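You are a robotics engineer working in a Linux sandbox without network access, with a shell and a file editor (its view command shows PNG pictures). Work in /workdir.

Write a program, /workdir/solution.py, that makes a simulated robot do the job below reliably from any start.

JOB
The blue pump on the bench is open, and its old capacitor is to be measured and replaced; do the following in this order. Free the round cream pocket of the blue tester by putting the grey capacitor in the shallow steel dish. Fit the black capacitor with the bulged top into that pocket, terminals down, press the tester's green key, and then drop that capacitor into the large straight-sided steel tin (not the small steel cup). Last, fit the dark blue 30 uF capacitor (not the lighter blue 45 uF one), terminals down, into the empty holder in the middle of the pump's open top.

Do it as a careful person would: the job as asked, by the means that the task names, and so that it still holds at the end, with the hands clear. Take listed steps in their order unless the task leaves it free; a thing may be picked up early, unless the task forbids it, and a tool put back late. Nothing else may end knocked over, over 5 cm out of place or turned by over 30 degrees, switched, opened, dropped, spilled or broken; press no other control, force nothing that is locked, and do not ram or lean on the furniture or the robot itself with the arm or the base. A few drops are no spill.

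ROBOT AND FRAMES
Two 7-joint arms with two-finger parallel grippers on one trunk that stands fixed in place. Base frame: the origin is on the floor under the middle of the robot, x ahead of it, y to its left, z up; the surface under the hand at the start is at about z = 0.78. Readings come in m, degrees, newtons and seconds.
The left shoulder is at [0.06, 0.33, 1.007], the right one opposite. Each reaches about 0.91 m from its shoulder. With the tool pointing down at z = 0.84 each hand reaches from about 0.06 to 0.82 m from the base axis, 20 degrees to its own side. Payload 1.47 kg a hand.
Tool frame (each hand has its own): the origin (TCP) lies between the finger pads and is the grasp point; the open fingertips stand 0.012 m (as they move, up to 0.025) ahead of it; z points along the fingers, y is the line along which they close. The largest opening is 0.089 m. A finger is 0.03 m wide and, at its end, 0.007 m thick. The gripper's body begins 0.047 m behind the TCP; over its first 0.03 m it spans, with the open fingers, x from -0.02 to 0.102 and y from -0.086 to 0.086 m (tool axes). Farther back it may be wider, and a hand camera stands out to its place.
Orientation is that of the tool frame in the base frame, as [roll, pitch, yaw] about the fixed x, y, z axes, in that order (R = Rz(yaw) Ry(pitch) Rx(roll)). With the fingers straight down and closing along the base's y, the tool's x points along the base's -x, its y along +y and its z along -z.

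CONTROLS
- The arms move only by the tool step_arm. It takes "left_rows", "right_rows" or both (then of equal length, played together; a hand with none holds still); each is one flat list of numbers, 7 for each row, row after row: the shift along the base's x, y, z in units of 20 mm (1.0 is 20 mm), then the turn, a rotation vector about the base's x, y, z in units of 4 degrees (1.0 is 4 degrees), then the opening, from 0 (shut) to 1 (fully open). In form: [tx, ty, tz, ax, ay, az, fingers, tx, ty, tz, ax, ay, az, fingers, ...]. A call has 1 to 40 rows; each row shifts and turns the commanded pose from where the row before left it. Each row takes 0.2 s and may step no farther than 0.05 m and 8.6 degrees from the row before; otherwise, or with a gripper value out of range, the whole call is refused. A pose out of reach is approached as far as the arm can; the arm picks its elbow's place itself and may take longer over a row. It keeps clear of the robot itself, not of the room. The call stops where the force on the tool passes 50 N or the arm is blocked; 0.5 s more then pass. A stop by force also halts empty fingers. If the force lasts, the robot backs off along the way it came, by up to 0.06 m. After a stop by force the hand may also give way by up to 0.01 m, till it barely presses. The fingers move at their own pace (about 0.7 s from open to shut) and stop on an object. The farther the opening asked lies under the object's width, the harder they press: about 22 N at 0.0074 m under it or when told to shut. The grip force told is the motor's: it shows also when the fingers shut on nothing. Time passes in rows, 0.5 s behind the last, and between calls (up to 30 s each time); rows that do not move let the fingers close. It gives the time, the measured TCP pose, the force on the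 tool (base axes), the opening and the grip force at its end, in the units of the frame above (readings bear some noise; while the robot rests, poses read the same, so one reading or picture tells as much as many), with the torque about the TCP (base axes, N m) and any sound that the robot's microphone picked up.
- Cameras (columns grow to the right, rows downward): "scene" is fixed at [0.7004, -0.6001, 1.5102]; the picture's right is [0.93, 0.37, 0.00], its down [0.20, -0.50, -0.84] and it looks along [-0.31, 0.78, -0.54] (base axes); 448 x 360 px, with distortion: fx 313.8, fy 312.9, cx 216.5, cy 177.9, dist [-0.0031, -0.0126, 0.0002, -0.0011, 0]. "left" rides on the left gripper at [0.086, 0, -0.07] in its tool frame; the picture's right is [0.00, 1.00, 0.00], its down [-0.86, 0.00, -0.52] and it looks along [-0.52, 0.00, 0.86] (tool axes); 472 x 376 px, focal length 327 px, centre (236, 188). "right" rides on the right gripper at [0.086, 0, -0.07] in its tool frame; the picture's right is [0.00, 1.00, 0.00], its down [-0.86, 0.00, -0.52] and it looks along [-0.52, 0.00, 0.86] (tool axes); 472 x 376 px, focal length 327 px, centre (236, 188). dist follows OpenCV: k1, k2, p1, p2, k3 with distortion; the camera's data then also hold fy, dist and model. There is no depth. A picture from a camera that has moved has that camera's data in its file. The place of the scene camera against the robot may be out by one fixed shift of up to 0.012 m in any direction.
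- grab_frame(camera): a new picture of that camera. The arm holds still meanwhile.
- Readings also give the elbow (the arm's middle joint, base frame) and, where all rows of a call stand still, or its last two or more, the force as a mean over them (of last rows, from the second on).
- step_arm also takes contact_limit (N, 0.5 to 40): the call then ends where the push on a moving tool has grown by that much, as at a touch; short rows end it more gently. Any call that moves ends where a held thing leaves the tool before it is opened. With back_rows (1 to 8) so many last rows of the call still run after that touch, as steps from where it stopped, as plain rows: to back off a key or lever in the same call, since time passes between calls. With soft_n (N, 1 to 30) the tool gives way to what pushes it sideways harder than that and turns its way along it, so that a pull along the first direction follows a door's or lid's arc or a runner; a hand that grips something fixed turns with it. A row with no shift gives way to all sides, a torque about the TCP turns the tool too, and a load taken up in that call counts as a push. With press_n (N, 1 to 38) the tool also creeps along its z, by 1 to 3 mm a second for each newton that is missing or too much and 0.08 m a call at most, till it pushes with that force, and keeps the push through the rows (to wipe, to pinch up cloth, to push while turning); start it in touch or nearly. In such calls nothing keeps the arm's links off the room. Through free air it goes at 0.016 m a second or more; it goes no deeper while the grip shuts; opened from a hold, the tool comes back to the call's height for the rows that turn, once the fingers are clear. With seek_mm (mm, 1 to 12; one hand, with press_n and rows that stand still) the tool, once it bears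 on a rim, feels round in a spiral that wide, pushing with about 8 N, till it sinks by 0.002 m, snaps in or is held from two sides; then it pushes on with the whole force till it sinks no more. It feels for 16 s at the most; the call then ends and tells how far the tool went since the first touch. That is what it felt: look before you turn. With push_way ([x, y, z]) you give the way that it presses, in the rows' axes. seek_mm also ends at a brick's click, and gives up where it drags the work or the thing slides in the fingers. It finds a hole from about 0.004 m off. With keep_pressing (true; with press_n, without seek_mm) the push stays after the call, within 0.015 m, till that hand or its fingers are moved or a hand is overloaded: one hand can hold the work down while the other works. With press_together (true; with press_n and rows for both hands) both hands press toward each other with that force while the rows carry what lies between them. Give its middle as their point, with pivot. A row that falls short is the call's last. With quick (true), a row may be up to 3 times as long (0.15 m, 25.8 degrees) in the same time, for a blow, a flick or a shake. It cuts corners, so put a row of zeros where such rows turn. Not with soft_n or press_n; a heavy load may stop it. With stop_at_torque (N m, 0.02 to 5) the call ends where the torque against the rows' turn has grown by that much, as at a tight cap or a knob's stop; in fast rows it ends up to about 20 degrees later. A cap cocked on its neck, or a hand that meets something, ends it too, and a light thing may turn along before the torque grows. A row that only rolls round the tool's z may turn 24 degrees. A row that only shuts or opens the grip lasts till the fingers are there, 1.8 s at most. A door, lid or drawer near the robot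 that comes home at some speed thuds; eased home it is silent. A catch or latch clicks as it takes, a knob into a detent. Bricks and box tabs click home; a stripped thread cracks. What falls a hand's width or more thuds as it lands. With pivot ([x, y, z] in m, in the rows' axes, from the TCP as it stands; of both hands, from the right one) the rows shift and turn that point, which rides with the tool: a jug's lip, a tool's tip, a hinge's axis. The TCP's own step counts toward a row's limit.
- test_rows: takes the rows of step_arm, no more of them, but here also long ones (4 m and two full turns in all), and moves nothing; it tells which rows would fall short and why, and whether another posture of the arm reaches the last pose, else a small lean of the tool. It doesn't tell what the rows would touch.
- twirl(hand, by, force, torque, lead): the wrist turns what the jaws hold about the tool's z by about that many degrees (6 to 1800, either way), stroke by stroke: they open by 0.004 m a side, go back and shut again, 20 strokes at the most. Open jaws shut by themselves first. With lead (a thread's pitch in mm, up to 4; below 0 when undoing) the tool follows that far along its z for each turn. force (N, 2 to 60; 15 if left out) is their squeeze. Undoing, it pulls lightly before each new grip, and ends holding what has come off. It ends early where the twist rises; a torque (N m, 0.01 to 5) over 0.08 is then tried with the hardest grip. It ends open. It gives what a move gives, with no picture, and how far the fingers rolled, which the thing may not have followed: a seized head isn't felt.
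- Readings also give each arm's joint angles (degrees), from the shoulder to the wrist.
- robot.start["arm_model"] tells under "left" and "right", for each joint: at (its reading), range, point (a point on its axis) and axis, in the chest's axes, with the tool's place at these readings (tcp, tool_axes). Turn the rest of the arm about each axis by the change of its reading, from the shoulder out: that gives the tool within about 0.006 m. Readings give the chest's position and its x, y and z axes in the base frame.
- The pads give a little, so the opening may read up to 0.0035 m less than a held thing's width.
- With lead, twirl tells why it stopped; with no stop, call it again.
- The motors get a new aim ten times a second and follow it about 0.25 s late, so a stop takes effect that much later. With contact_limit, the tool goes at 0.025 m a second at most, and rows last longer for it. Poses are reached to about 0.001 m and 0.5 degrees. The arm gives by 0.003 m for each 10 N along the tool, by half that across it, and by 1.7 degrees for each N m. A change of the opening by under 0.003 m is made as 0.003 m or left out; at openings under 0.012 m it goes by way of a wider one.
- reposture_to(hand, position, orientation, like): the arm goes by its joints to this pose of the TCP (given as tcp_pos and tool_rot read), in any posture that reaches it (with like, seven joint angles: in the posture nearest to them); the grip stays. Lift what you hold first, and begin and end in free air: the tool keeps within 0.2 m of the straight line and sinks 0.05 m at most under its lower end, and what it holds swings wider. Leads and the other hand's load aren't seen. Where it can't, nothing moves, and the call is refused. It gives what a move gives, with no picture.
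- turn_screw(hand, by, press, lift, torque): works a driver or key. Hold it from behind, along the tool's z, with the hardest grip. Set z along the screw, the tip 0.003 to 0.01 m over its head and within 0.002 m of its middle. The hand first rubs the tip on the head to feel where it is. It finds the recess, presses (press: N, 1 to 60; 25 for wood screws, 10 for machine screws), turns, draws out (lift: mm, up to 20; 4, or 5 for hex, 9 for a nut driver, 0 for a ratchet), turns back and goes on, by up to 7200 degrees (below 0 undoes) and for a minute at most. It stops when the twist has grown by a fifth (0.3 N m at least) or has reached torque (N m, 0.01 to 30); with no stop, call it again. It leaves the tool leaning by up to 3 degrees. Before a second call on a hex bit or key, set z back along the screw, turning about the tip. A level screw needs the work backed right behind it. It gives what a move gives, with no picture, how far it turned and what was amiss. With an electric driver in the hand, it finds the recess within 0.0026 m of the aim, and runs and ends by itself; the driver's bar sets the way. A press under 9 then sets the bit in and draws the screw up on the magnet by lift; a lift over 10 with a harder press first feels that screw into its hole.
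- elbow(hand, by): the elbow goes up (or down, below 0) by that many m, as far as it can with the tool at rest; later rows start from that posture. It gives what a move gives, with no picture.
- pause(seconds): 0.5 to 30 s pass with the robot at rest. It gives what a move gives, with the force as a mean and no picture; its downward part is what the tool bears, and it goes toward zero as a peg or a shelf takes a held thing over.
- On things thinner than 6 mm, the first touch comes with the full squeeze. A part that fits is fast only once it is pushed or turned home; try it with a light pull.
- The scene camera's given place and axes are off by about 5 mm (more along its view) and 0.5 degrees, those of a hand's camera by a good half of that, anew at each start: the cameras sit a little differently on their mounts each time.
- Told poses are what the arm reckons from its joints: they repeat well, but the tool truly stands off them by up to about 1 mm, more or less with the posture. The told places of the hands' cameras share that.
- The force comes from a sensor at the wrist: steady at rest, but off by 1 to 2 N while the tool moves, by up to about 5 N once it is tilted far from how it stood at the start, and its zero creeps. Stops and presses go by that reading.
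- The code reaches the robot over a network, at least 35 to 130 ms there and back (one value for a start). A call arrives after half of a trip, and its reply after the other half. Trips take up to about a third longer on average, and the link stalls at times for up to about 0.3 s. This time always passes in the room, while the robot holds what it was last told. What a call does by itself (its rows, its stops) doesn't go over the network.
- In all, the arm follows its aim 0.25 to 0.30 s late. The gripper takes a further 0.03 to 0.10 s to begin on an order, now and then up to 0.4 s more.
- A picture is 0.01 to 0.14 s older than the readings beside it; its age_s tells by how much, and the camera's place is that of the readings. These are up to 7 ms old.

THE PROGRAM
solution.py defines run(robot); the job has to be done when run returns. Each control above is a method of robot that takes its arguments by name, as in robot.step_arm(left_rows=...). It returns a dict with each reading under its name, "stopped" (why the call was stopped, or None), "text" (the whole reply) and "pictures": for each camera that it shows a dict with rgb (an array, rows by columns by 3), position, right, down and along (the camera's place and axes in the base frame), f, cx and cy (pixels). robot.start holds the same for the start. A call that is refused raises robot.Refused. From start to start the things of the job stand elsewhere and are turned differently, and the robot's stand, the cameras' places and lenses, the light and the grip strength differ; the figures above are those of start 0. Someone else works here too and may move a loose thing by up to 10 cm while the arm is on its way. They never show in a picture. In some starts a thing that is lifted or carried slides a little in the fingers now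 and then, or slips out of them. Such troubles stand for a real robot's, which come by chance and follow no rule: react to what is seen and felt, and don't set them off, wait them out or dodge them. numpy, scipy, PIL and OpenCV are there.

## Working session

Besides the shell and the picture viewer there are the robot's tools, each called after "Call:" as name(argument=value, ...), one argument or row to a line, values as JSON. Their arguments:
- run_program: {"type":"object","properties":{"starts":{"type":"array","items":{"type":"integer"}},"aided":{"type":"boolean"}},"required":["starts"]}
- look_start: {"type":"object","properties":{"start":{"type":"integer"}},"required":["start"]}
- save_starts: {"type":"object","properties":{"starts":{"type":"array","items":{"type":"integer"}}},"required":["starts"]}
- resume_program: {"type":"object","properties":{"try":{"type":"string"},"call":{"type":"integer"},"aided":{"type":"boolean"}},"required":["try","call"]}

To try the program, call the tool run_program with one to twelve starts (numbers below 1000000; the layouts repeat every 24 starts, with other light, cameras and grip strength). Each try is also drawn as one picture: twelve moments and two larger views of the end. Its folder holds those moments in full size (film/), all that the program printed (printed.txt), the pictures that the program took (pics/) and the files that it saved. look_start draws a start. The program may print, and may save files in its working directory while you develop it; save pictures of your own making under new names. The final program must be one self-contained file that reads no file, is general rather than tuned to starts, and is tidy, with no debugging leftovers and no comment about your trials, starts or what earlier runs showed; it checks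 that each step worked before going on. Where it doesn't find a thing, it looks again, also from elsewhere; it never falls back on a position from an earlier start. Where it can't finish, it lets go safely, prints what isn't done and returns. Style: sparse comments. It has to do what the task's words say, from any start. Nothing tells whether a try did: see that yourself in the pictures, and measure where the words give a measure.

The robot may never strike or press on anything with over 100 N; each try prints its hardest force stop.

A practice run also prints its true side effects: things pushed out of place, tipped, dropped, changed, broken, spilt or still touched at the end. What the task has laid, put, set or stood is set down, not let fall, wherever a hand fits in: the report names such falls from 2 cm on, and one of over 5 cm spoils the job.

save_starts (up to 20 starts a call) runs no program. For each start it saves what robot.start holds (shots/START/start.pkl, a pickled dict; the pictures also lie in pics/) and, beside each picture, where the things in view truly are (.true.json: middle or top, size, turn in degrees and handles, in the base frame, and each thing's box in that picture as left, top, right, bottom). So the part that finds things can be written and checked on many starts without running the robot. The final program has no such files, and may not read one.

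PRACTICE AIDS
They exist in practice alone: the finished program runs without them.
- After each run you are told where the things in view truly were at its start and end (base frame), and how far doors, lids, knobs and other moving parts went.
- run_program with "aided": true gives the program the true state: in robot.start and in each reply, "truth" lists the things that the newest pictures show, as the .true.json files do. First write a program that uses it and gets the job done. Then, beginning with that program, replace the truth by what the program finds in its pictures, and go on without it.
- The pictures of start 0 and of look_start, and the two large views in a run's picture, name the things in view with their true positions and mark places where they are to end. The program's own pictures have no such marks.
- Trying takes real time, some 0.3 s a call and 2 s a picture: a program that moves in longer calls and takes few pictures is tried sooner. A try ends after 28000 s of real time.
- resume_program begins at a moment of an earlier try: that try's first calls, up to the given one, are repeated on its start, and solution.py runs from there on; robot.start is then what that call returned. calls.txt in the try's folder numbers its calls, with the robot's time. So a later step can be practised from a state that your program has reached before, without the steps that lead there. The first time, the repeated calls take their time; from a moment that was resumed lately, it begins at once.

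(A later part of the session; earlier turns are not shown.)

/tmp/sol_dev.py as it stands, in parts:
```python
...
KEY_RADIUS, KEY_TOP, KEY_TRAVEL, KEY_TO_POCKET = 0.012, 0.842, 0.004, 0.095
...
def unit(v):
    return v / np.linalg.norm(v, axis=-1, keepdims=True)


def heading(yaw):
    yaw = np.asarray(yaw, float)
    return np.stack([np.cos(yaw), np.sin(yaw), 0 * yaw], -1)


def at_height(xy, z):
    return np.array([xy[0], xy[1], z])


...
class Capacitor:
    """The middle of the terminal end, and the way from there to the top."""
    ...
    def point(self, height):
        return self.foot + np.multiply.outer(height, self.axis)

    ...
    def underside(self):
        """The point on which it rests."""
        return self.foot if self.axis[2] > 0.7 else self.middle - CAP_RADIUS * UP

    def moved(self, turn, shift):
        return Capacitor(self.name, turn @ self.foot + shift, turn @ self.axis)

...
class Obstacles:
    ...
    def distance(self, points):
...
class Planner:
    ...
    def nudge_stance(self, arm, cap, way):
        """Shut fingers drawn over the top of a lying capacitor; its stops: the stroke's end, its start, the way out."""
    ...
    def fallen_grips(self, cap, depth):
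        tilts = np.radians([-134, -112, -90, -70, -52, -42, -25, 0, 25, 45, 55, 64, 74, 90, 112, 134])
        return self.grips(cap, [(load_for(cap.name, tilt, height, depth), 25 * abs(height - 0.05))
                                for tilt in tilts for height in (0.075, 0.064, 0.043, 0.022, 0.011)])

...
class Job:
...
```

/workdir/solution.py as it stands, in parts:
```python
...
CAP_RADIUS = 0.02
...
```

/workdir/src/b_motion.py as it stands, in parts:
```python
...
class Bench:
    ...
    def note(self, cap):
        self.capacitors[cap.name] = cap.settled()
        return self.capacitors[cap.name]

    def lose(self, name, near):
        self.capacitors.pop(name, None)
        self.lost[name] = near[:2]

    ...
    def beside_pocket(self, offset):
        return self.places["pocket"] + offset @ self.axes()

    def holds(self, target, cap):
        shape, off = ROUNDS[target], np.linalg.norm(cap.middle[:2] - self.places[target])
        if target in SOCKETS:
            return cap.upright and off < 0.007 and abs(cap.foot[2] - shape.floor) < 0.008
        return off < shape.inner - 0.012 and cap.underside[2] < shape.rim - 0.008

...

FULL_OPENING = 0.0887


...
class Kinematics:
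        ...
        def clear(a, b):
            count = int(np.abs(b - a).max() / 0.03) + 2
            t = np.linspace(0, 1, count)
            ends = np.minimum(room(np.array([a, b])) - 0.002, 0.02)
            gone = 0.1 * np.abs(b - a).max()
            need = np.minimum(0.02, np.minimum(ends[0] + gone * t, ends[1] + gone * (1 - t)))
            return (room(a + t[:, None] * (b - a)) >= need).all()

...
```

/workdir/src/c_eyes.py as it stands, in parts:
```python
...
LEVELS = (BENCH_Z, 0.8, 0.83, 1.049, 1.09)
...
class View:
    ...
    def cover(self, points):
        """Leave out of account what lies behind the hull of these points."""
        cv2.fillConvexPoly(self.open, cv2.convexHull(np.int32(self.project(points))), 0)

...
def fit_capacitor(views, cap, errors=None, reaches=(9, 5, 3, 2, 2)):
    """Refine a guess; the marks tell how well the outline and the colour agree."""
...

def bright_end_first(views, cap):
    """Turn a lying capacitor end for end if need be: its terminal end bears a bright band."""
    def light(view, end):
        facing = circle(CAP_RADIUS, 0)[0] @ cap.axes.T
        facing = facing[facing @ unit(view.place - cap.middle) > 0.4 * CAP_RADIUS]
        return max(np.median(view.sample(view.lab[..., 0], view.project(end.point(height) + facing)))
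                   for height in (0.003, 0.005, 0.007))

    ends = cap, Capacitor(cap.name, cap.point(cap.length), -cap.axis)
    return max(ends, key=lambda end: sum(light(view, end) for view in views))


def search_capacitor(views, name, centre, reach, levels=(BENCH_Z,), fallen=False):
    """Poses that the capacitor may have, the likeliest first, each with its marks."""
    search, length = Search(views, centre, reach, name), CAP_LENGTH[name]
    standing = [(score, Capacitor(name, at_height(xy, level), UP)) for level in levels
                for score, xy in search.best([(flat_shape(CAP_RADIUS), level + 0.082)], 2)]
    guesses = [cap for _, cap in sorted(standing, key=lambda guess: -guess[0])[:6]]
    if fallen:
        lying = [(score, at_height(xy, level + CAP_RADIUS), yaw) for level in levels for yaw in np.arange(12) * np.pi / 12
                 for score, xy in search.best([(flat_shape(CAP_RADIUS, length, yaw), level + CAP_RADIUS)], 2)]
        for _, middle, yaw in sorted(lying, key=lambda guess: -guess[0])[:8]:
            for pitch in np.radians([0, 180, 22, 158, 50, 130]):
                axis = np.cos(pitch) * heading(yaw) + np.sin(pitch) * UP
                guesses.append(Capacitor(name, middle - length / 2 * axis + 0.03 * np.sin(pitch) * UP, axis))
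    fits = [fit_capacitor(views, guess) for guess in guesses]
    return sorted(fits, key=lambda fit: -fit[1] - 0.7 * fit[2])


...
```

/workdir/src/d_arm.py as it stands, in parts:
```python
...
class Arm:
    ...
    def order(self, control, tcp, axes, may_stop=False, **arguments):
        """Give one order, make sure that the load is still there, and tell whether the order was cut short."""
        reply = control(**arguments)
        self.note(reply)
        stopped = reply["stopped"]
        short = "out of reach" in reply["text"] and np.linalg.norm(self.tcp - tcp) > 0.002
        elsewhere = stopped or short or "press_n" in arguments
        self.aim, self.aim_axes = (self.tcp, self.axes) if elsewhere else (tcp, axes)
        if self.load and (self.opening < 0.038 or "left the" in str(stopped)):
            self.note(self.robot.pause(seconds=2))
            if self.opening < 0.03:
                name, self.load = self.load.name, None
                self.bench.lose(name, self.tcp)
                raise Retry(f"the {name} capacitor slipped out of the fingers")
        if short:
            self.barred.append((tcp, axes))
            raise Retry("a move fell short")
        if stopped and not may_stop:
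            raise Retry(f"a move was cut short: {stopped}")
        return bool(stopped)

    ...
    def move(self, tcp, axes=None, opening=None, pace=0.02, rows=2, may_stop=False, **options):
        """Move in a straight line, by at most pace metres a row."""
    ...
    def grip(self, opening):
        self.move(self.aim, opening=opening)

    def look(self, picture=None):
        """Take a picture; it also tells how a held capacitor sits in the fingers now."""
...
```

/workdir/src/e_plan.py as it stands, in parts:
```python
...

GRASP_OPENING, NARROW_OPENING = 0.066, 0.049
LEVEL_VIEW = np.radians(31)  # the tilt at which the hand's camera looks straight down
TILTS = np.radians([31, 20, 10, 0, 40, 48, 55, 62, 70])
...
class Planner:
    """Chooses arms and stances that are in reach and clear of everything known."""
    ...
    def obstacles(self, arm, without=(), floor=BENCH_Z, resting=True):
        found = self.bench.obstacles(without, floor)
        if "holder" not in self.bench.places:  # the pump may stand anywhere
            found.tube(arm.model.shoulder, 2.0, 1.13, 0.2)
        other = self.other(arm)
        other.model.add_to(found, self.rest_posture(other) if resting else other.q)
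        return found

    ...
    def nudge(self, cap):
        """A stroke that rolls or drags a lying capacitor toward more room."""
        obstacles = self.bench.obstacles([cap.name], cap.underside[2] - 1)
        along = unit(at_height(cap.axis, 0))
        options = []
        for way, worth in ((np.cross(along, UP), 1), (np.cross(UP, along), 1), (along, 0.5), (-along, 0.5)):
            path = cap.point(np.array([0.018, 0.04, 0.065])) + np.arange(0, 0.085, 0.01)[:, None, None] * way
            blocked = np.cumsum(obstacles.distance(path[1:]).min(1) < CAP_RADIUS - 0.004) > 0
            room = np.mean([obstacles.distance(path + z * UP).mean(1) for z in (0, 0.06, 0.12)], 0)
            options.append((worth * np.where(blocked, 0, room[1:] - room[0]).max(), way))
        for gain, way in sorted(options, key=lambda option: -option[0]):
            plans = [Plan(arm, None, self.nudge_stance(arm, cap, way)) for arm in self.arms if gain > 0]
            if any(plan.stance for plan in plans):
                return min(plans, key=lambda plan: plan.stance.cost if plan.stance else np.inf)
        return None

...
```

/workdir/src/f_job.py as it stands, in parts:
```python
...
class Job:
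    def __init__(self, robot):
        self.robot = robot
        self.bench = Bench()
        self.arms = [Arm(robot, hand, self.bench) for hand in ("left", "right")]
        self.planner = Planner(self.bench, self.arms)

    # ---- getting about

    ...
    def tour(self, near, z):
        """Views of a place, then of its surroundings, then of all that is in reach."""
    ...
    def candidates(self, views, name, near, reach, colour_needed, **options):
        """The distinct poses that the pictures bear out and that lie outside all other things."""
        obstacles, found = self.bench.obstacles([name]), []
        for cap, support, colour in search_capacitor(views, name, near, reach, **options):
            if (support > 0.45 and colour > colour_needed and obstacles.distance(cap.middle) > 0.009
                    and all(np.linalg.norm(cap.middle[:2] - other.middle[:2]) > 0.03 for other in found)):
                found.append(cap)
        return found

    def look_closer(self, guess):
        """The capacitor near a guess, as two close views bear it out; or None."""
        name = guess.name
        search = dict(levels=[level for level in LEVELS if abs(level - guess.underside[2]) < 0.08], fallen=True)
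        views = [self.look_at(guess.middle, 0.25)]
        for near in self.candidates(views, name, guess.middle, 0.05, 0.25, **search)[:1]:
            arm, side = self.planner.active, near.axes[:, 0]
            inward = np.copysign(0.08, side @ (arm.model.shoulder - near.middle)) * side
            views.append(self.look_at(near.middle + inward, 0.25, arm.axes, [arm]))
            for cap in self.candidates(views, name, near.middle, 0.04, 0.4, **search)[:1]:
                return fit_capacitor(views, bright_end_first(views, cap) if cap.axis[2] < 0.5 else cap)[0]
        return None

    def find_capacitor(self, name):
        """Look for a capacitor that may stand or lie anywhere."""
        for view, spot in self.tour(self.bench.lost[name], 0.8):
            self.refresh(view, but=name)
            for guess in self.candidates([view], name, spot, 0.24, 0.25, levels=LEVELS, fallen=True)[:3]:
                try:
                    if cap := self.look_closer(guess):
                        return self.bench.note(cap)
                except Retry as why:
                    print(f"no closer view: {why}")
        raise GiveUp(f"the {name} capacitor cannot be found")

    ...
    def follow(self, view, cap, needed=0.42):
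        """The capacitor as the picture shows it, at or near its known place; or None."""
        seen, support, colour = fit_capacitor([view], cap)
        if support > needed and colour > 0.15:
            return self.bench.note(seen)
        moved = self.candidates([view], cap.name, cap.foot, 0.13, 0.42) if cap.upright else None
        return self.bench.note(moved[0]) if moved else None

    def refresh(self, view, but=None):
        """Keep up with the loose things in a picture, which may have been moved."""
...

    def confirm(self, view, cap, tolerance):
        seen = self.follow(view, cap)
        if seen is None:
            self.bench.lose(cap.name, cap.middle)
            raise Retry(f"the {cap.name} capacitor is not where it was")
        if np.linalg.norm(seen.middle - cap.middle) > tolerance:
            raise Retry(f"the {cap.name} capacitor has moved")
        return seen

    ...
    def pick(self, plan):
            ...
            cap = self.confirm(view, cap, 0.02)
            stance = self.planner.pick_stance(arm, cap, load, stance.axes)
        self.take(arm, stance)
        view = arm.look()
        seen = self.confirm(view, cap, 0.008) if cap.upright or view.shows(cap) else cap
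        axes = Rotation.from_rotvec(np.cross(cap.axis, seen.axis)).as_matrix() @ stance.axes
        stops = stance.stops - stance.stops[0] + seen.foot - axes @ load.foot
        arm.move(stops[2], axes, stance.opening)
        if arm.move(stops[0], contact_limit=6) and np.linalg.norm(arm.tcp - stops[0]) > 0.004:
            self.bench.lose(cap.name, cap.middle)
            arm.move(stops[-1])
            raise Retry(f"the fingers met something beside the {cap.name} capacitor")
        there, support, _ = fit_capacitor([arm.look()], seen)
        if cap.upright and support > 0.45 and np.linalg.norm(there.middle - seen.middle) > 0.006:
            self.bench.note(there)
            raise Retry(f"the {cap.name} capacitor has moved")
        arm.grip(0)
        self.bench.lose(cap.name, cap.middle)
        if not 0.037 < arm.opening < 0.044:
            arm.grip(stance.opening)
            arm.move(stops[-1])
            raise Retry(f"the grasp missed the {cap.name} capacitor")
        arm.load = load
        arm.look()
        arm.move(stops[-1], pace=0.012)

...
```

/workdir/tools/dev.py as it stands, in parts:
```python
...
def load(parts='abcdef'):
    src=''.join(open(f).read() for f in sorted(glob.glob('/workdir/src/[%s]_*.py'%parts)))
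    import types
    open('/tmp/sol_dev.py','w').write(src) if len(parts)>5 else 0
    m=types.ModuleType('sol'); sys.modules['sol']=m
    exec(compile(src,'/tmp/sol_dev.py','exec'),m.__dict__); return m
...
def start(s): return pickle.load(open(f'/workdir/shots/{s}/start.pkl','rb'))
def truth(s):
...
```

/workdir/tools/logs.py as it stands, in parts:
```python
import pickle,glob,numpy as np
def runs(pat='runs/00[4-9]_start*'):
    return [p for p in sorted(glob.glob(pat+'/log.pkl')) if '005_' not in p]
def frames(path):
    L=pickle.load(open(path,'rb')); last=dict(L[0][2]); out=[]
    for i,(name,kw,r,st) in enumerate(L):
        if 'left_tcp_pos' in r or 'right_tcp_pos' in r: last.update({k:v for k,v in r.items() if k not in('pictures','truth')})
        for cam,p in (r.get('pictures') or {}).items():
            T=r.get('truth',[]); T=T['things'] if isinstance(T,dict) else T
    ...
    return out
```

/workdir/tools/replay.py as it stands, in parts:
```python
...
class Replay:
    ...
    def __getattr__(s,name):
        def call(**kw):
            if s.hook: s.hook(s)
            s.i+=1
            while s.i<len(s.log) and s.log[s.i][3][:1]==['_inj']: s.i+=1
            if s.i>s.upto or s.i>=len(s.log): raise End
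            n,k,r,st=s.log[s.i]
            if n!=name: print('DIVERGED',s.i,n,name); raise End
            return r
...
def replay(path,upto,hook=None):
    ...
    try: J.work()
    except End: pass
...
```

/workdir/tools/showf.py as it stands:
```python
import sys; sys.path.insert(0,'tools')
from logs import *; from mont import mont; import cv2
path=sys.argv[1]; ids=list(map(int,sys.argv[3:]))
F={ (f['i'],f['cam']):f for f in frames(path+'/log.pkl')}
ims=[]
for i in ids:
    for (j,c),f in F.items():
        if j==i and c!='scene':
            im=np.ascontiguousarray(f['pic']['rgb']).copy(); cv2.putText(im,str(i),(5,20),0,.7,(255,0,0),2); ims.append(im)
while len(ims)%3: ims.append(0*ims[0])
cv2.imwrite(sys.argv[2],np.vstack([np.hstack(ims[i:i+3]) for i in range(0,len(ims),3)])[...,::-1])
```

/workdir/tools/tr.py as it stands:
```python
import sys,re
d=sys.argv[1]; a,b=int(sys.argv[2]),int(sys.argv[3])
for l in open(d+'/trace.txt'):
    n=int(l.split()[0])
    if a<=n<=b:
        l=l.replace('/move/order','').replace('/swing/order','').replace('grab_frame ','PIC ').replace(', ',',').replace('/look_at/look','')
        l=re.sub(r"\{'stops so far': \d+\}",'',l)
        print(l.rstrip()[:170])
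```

```bash
cd /workdir && python - <<'EOF'
import re
def sub(f,a,b):
    s=open(f).read(); assert s.count(a)==1,(f,a,s.count(a)); open(f,'w').write(s.replace(a,b))
sub('src/c_eyes.py','''def bright_end_first(views, cap):''','''def refit_capacitor(views, cap):
    """The same for a guess that may be close already, so that edges farther off would only mislead."""
    fits = [fit_capacitor(views, cap, reaches=reaches) for reaches in ((9, 5, 3, 2, 2), (4, 3, 2, 2))]
    return max(fits, key=lambda fit: fit[1])


def bright_end_first(views, cap):''')
sub('src/c_eyes.py','''    fits = [fit_capacitor(views, guess) for guess in guesses]
''','''    fits = [(refit_capacitor if guess.upright else fit_capacitor)(views, guess) for guess in guesses]
''')
sub('src/f_job.py','''return fit_capacitor(views, bright_end_first''','''return refit_capacitor(views, bright_end_first''')
sub('src/f_job.py','''seen, support, colour = fit_capacitor([view], cap)''','''seen, support, colour = refit_capacitor([view], cap)''')
sub('src/f_job.py','''there, support, _ = fit_capacitor([arm.look()], seen)''','''there, support, _ = refit_capacitor([arm.look()], seen)''')
sub('src/d_arm.py','''                self.bench.lose(name, self.tcp)
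''','''                self.bench.lose(name, self.tcp)
                self.move(self.aim, opening=NARROW_OPENING, may_stop=True)
''')
sub('src/e_plan.py','''GRASP_OPENING, NARROW_OPENING = 0.066, 0.049
''','')
sub('src/b_motion.py','''FULL_OPENING = 0.0887
''','''FULL_OPENING, GRASP_OPENING, NARROW_OPENING = 0.0887, 0.066, 0.049
''')
sub('src/b_motion.py','''    def holds(self, target, cap):''','''    def meter(self):
        """The corners of the tester's meter."""
        return np.array([at_height(self.beside_pocket((x, y)), KEY_TOP) for x in (-0.05, 0.05) for y in (-0.26, -0.145)])

    def holds(self, target, cap):''')
sub('src/f_job.py','''        obstacles, found = self.bench.obstacles([name]), []
''','''        obstacles, found = self.bench.obstacles([name]), []
        for view in views if name == "grey" else ():
            view.cover(self.bench.meter())  # its dial looks much like the grey capacitor
''')
sub('src/f_job.py','''        for view, spot in self.tour(self.bench.lost[name], 0.8):
            self.refresh(view, but=name)
            for guess in self.candidates([view], name, spot, 0.24, 0.25, levels=LEVELS, fallen=True)[:3]:
                try:
                    if cap := self.look_closer(guess):
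                        return self.bench.note(cap)
                except Retry as why:
                    print(f"no closer view: {why}")
        raise''','''        def doubtful(cap):
            return sum(np.linalg.norm(cap.middle - miss) < 0.04 for miss in self.misses) > 1

        for _ in range(2):
            for view, spot in self.tour(self.bench.lost[name], 0.8):
                self.refresh(view, but=name)
                for guess in self.candidates([view], name, spot, 0.24, 0.25, levels=LEVELS, fallen=True)[:3]:
                    try:
                        cap = self.look_closer(guess)
                        if cap and not doubtful(cap):
                            return self.bench.note(cap)
                    except Retry as why:
                        print(f"no closer view: {why}")
            self.misses.clear()
        raise''')
sub('src/f_job.py','''        self.planner = Planner(self.bench, self.arms)
''','''        self.planner = Planner(self.bench, self.arms)
        self.misses = []  # places where a capacitor was thought to be, but was not
''')
sub('src/f_job.py','''    def confirm(self, view, cap, tolerance):
        seen = self.follow(view, cap)
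        if seen is None:
            self.bench.lose(cap.name, cap.middle)
''','''    def miss(self, cap):
        self.bench.lose(cap.name, cap.middle)
        self.misses.append(cap.middle)

    def confirm(self, view, cap, tolerance):
        seen = self.follow(view, cap)
        if seen is None:
            self.miss(cap)
''')
sub('src/f_job.py','''> 0.004:
            self.bench.lose(cap.name, cap.middle)
''','''> 0.004:
            self.miss(cap)
''')
sub('src/f_job.py','''        if not 0.037 < arm.opening < 0.044:
            arm.grip(stance.opening)
''','''        if not 0.037 < arm.opening < 0.044:
            self.miss(cap)
            arm.grip(stance.opening)
''')
EOF
python tools/tr.py runs/019_start12 125 175; grep -n "" runs/019_start12/printed.txt
```

```text
1:INJECTED black2 [ 0.7   -0.084  0.911]
2:the black capacitor slipped out of the fingers
3:Giving up: the black capacitor cannot be grasped where it is.
4:Not done: drop the black capacitor into the tin; fit the dark blue capacitor into the pump.
```

```bash
cd /workdir && tail -22 runs/019_start12/trace.txt | cut -c1-150
```

```text
103 199.4 swing/_inj/order r [0.4871, -0.1172, 1.1163] [180.0, -31.3, 26.6] F [0.2, -0.1, 0.7] o 0.0889 0.0  
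104 grab_frame tour/look_at/look right #104
105 211.3 swing/_inj/order r [0.7162, -0.0877, 0.996] [179.9, -30.9, 20.3] F [0.7, 0.0, 0.8] o 0.0889 0.0  
106 grab_frame look_closer/look_at/look right #106
107 214.7 swing/_inj/order r [0.6508, -0.0725, 0.9646] [179.8, -31.2, 20.3] F [0.0, -0.3, 0.7] o 0.0889 0.1  
108 grab_frame look_closer/look_at/look right #108
109 243.3 move/_inj/order r [0.6509, -0.0723, 0.9645] [179.9, -31.1, 20.3] F [0.3, 0.0, 0.8] o 0.0 11.1  
110 244.4 swing/_inj/order r [0.7589, -0.1037, 0.9588] [-179.9, -44.8, 19.6] F [-0.4, 0.3, 0.8] o 0.0 10.6  
111 248.2 move/_inj/order r [0.759, -0.105, 0.8783] [180.0, -45.0, 19.6] F [0.3, 0.0, 0.7] o 0.0 10.6  
112 249.6 move/_inj/order r [0.7594, -0.105, 0.8673] [180.0, -45.0, 19.6] F [0.2, 0.3, 1.8] o 0.0 11.3 CONTACT 
113 254.4 move/_inj/order r [0.7221, -0.0956, 0.8628] [-180.0, -45.3, 19.5] F [2.0, -0.8, 4.5] o 0.0 11.7  
114 255.4 move/_inj/order r [0.7211, -0.0947, 0.8731] [179.9, -44.8, 19.6] F [0.1, 0.0, 0.8] o 0.0 11.3  
115 259.3 move/_inj/order r [0.7201, -0.0946, 0.9561] [179.9, -44.8, 19.6] F [-0.2, -0.2, 0.7] o 0.0 11.2  
116 261.4 swing/_inj/order r [0.7292, -0.0915, 1.1162] [-179.9, -31.0, 19.6] F [-0.1, 0.1, 0.6] o 0.0 10.9  
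117 263.0 move/_inj/order r [0.7292, -0.0913, 1.1163] [-179.9, -31.1, 19.6] F [0.1, 0.1, 0.7] o 0.0889 0.1  
118 grab_frame tour/look_at/look right #118
119 274.8 swing/_inj/order r [0.7217, -0.0892, 0.9649] [-179.9, -31.1, 19.6] F [-0.1, 0.2, 0.6] o 0.0889 0.1  
120 grab_frame look_closer/look_at/look right #120
121 278.3 swing/_inj/order r [0.6436, -0.0713, 0.9652] [-179.9, -31.2, 19.6] F [0.4, -0.2, 1.1] o 0.0889 0.0  
122 grab_frame look_closer/look_at/look right #122
123 302.5 swing/_inj/order r [0.551, -0.4525, 1.1747] [-179.7, -25.8, -16.8] F [-0.1, -0.5, 0.7] o 0.0889 0.1  
124 304.8 swing/_inj/order r [0.2279, -0.5291, 1.2993] [-180.0, -20.0, -49.9] F [-0.1, -0.2, 0.6] o 0.0889 0.0  
```

```bash
cd /workdir && python tools/showf.py runs/019_start12 v/a1.png 104 106 108 118 120 122
```

```text
(no output)
```

View /workdir/v/a1.png

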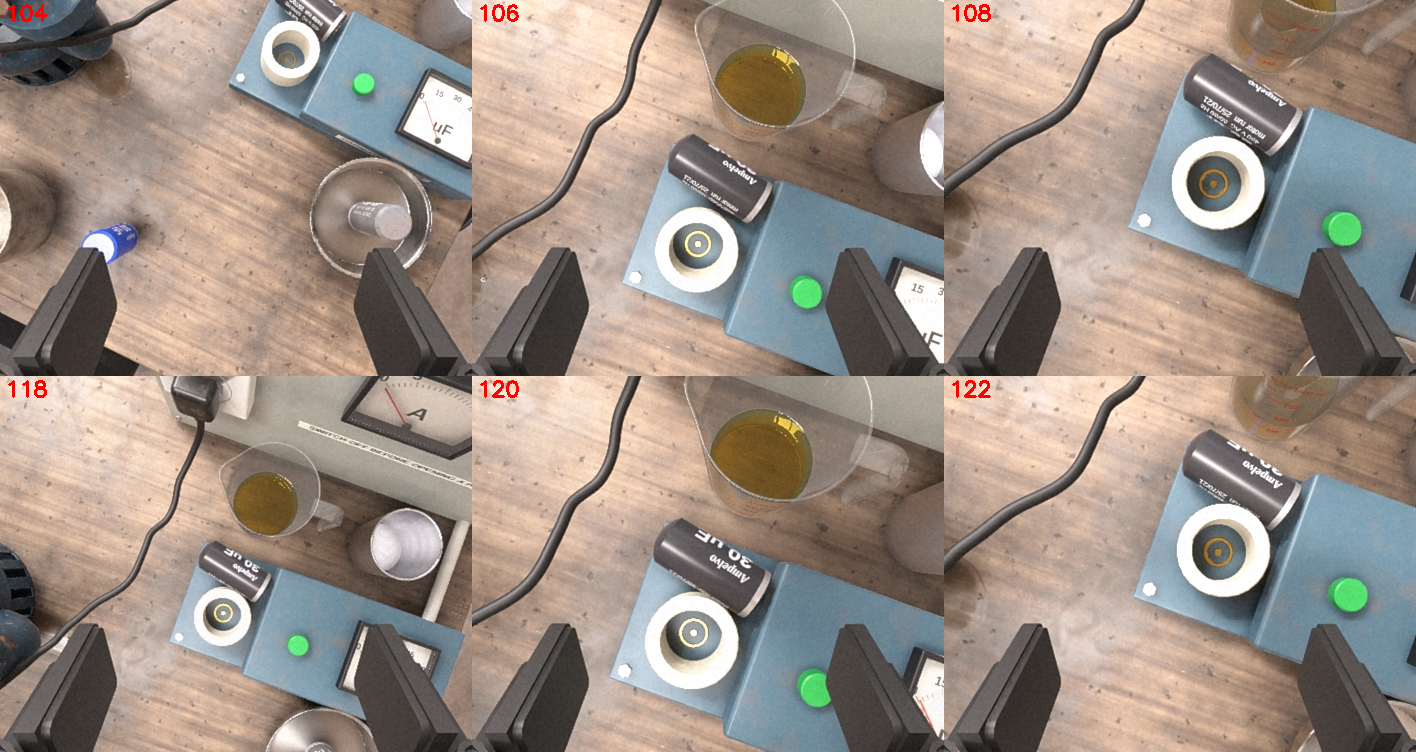

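```bash
cd /workdir && cat tools/fall_plan.py && git status 2>/dev/null | head -2; cat > tools/t12.py <<'EOF'
import sys; sys.path.insert(0,'tools')
from dev import *
import time
S=load('abcdef')
class R: pass
R.start=start(12); J=S.Job(R); P=truth(12); B=J.bench
for k in ('key','pocket','holder','dish','tin'): B.places[k]=P[k]
B.note(S.Capacitor('blue',S.at_height(P['blue'],.78),S.UP)); B.note(S.Capacitor('grey',S.at_height(P['dish'],.7935),S.UP))
J.planner.homes=[P[k] for k in P]
a=np.radians(78); ax=S.heading(a)
cap=B.note(S.Capacitor('black',np.array([.7555,-.078,.821])-.045*ax,ax))
ob=B.obstacles(['black'],cap.underside[2]-1); along=ax
for way in (np.cross(along,S.UP),np.cross(S.UP,along),along,-along):
    path = cap.point(np.array([0.018, 0.04, 0.065])) + np.arange(0, 0.085, 0.01)[:, None, None] * way
    print(way,ob.distance(path).min(1),np.mean([ob.distance(path + z * S.UP).mean(1) for z in (0, 0.06, 0.12)], 0),[J.planner.nudge_stance(arm,cap,way) is not None for arm in J.arms])
for d in (0,.01,.02,.04,.06,.08):
  for w,z in ((along,0),(np.cross(along,S.UP),0)):
    c=cap.moved(np.eye(3),d*w-(.021*S.UP if d>(.05 if w is along else .015) else 0)); B.capacitors['black']=c; t=time.time()
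    print(d,w,len(J.planner.fallen_grips(c,.009)),round(time.time()-t,1))
EOF
python tools/t12.py
```

```text
import sys; sys.path.insert(0,'tools')
from plan_test import *
rng=np.random.default_rng(int(sys.argv[1])); N=int(sys.argv[2]); stats={}; bad=[]
import pickle
for k in range(N):
    s=rng.integers(24); J,P=setup(s); B=J.bench
    name,target,src=[('grey','dish','pocket'),('black','pocket','black'),('black','tin','pocket'),('blue','holder','blue')][rng.integers(4)]
    if name!='grey': B.capacitors['grey']=S.Capacitor('grey',S.at_height(P['dish'],.7935),S.UP)
    if name=='blue': del B.capacitors['black']
    ob=B.obstacles([name],0)
    while 1:
        o=P[src]+(P[target]-P[src])*rng.uniform(0,1)*(rng.random()<.5)
        yaw=rng.uniform(0,6.28); ax=S.heading(yaw); mid=S.at_height(o+rng.normal(size=2)*.04,.8)
        pts=lambda m:m+np.array([-.025,0,.025])[:,None]*ax
        if ob.distance(pts(mid)).min()<.0205: continue
        w=np.cross(ax,S.UP)
        for _ in range(int(rng.exponential(.04)/.002)):
            if ob.distance(pts(mid+.002*w)).min()<.0205: break
            mid=mid+.002*w
        break
    cap=S.Capacitor(name,mid-ax*S.CAP_LENGTH[name]/2,ax); c0=cap; seq=[]; t=time.time()
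    for step in range(7):
        B.capacitors[name]=cap; p=J.planner.plan(cap,target)
        if p is None: seq.append('NONE'); break
        if p.load is None:
            w=(p.stance.stops[0]-p.stance.stops[1]); al=abs(w@cap.axis)>.02
            seq.append('drag' if al else 'roll'); cap=cap.moved(np.eye(3),w*(1 if al else .5)); continue
        if p.target==target: seq.append('direct' if S.can_stand(p.load) else 'direct-lying'); break
        put=J.planner.put_stance(p.arm,p.load,'spot'); cap=p.load.moved(put.axes,put.stops[0]).settled(); seq.append('stand' if cap.upright else 'lay')
    key=' '.join(seq); stats[key]=stats.get(key,0)+1
    if seq[-1][:6]!='direct' or len(seq)>3:
        print(s,name,target,((mid[:2]-P['pocket'])@B.axes().T).round(3),round(np.degrees(yaw)),key,round(time.time()-t),flush=True); bad.append((s,name,target,c0.foot,c0.axis))
print(stats)
pickle.dump(bad,open(f'v/bad{sys.argv[1]}.pkl','wb'))
[ 0.9781 -0.2079  0.    ] [ 0.019   0.019   0.0114  0.0015 -0.0084 -0.0183 -0.0281 -0.0376 -0.0465] [ 0.0344  0.0291  0.023   0.0161  0.0097  0.0037 -0.0014 -0.0046 -0.0072] [False, False]
[-0.9781  0.2079  0.    ] [ 0.019   0.0097 -0.0001 -0.004   0.004   0.0045  0.005   0.0007 -0.0055] [0.0344 0.0379 0.0392 0.0403 0.0446 0.0488 0.0515 0.0513 0.0503] [True, True]
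[0.2079 0.9781 0.    ] [0.019  0.0188 0.019  0.019  0.019  0.019  0.019  0.019  0.019 ] [0.0344 0.0337 0.0336 0.0341 0.0354 0.0363 0.0375 0.0381 0.0393] [True, True]
[-0.2079 -0.9781 -0.    ] [ 0.019   0.0158  0.006  -0.0038 -0.01   -0.01   -0.01   -0.01   -0.01  ] [0.0344 0.0352 0.0359 0.0366 0.0369 0.038  0.0386 0.04   0.0409] [True, True]
0 [0.2079 0.9781 0.    ] 0 8.5
0 [ 0.9781 -0.2079  0.    ] 0 9.5
0.01 [0.2079 0.9781 0.    ] 0 6.0
0.01 [ 0.9781 -0.2079  0.    ] 0 6.5
0.02 [0.2079 0.9781 0.    ] 0 5.8
0.02 [ 0.9781 -0.2079  0.    ] 0 5.3
0.04 [0.2079 0.9781 0.    ] 4 7.0
0.04 [ 0.9781 -0.2079  0.    ] 0 7.6
0.06 [0.2079 0.9781 0.    ] 0 8.7
0.06 [ 0.9781 -0.2079  0.    ] 0 8.3
0.08 [0.2079 0.9781 0.    ] 0 5.8
0.08 [ 0.9781 -0.2079  0.    ] 0 5.6
```

```bash
cd /workdir && python - <<'EOF'
s=open('tools/replay.py').read()
s=s.replace("""            if n!=name: print('DIVERGED'""","""            if n!=name and name=='step_arm' and s.log[s.i-1][0]=='pause': s.i-=1; return s.log[s.i][2]
            if n!=name: print('DIVERGED'""")
open('tools/replay.py','w').write(s)
EOF
cat > tools/t12b.py <<'EOF'
import sys; sys.path.insert(0,'tools')
from replay import *
_n=S.Planner.nudge
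def n(self,cap):
    print('nudge',cap.middle,cap.axis,self.bench.places['pocket'])
    ob=self.bench.obstacles([cap.name],cap.underside[2]-1); along=S.unit(S.at_height(cap.axis,0))
    for way in (np.cross(along,S.UP),np.cross(S.UP,along),along,-along):
        path = cap.point(np.array([0.018, 0.04, 0.065])) + np.arange(0, 0.085, 0.01)[:, None, None] * way
        print(way,ob.distance(path).min(1),np.mean([ob.distance(path + z * S.UP).mean(1) for z in (0, 0.06, 0.12)], 0))
    return _n(self,cap)
S.Planner.nudge=n
replay('runs/019_start12',122)
EOF
python tools/t12b.py
```

```text
the black capacitor slipped out of the fingers
nudge [ 0.7639 -0.0787  0.8186] [ 0.2394  0.9706 -0.0259] [ 0.6999 -0.0844]
[ 0.9709 -0.2395  0.    ] [ 0.0161  0.012   0.002  -0.0079 -0.0179 -0.0278 -0.0376 -0.0472 -0.0547] [ 0.0285  0.023   0.0164  0.01    0.0041 -0.0015 -0.0051 -0.0077 -0.0097]
[-0.9709  0.2395  0.    ] [ 0.0161  0.0161  0.0072 -0.0027 -0.0036  0.0033  0.0066  0.0041 -0.0025] [0.0285 0.0338 0.037  0.038  0.0401 0.0445 0.0486 0.0505 0.0495]
[0.2395 0.9709 0.    ] [0.0161 0.0161 0.0162 0.0166 0.0167 0.017  0.0173 0.0175 0.018 ] [0.0285 0.0276 0.0274 0.0278 0.029  0.031  0.0324 0.0336 0.0353]
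[-0.2395 -0.9709 -0.    ] [ 0.0161  0.0146  0.0049 -0.0048 -0.0117 -0.0117 -0.0123 -0.0123 -0.0123] [0.0285 0.0296 0.0306 0.032  0.0325 0.0342 0.0351 0.0367 0.038 ]
nudge [ 0.757  -0.077   0.8187] [ 0.2261  0.9736 -0.0315] [ 0.6999 -0.0844]
[ 0.9741 -0.2262  0.    ] [ 0.0161  0.0161  0.0093 -0.0006 -0.0106 -0.0205 -0.0303 -0.04   -0.049 ] [ 0.0322  0.027   0.0211  0.0144  0.0081  0.0022 -0.0029 -0.0061 -0.0085]
[-0.9741  0.2262  0.    ] [ 0.0161  0.0105  0.0007 -0.0057  0.0019  0.0063  0.0062  0.0005 -0.0044] [0.0322 0.0364 0.038  0.0388 0.0431 0.0475 0.0503 0.0501 0.049 ]
[0.2262 0.9741 0.    ] [0.0161 0.0161 0.0161 0.0161 0.0168 0.0168 0.0171 0.0175 0.0176] [0.0322 0.0315 0.0313 0.0317 0.033  0.034  0.0355 0.0363 0.0375]
[-0.2262 -0.9741 -0.    ] [ 0.0161  0.0161  0.0064 -0.0033 -0.0115 -0.0115 -0.0115 -0.0122 -0.0122] [0.0322 0.0334 0.0343 0.0351 0.0354 0.0365 0.0374 0.0385 0.0395]
```

```bash
cd /workdir && python - <<'EOF'
def sub(f,a,b):
    s=open(f).read(); assert s.count(a)==1,(f,a,s.count(a)); open(f,'w').write(s.replace(a,b))
sub('src/e_plan.py','''            blocked = np.cumsum(obstacles.distance(path[1:]).min(1) < CAP_RADIUS - 0.004) > 0
''','''            gap = np.minimum(obstacles.distance(path).min(1), CAP_RADIUS)
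            blocked = np.cumsum(gap[1:] < gap[0] - 0.004) > 0
''')
EOF
cat src/[a-f]_*.py tools/logger.py > solution.py && python -c "import ast;ast.parse(open('solution.py').read())"
```

```text
(no output)
```

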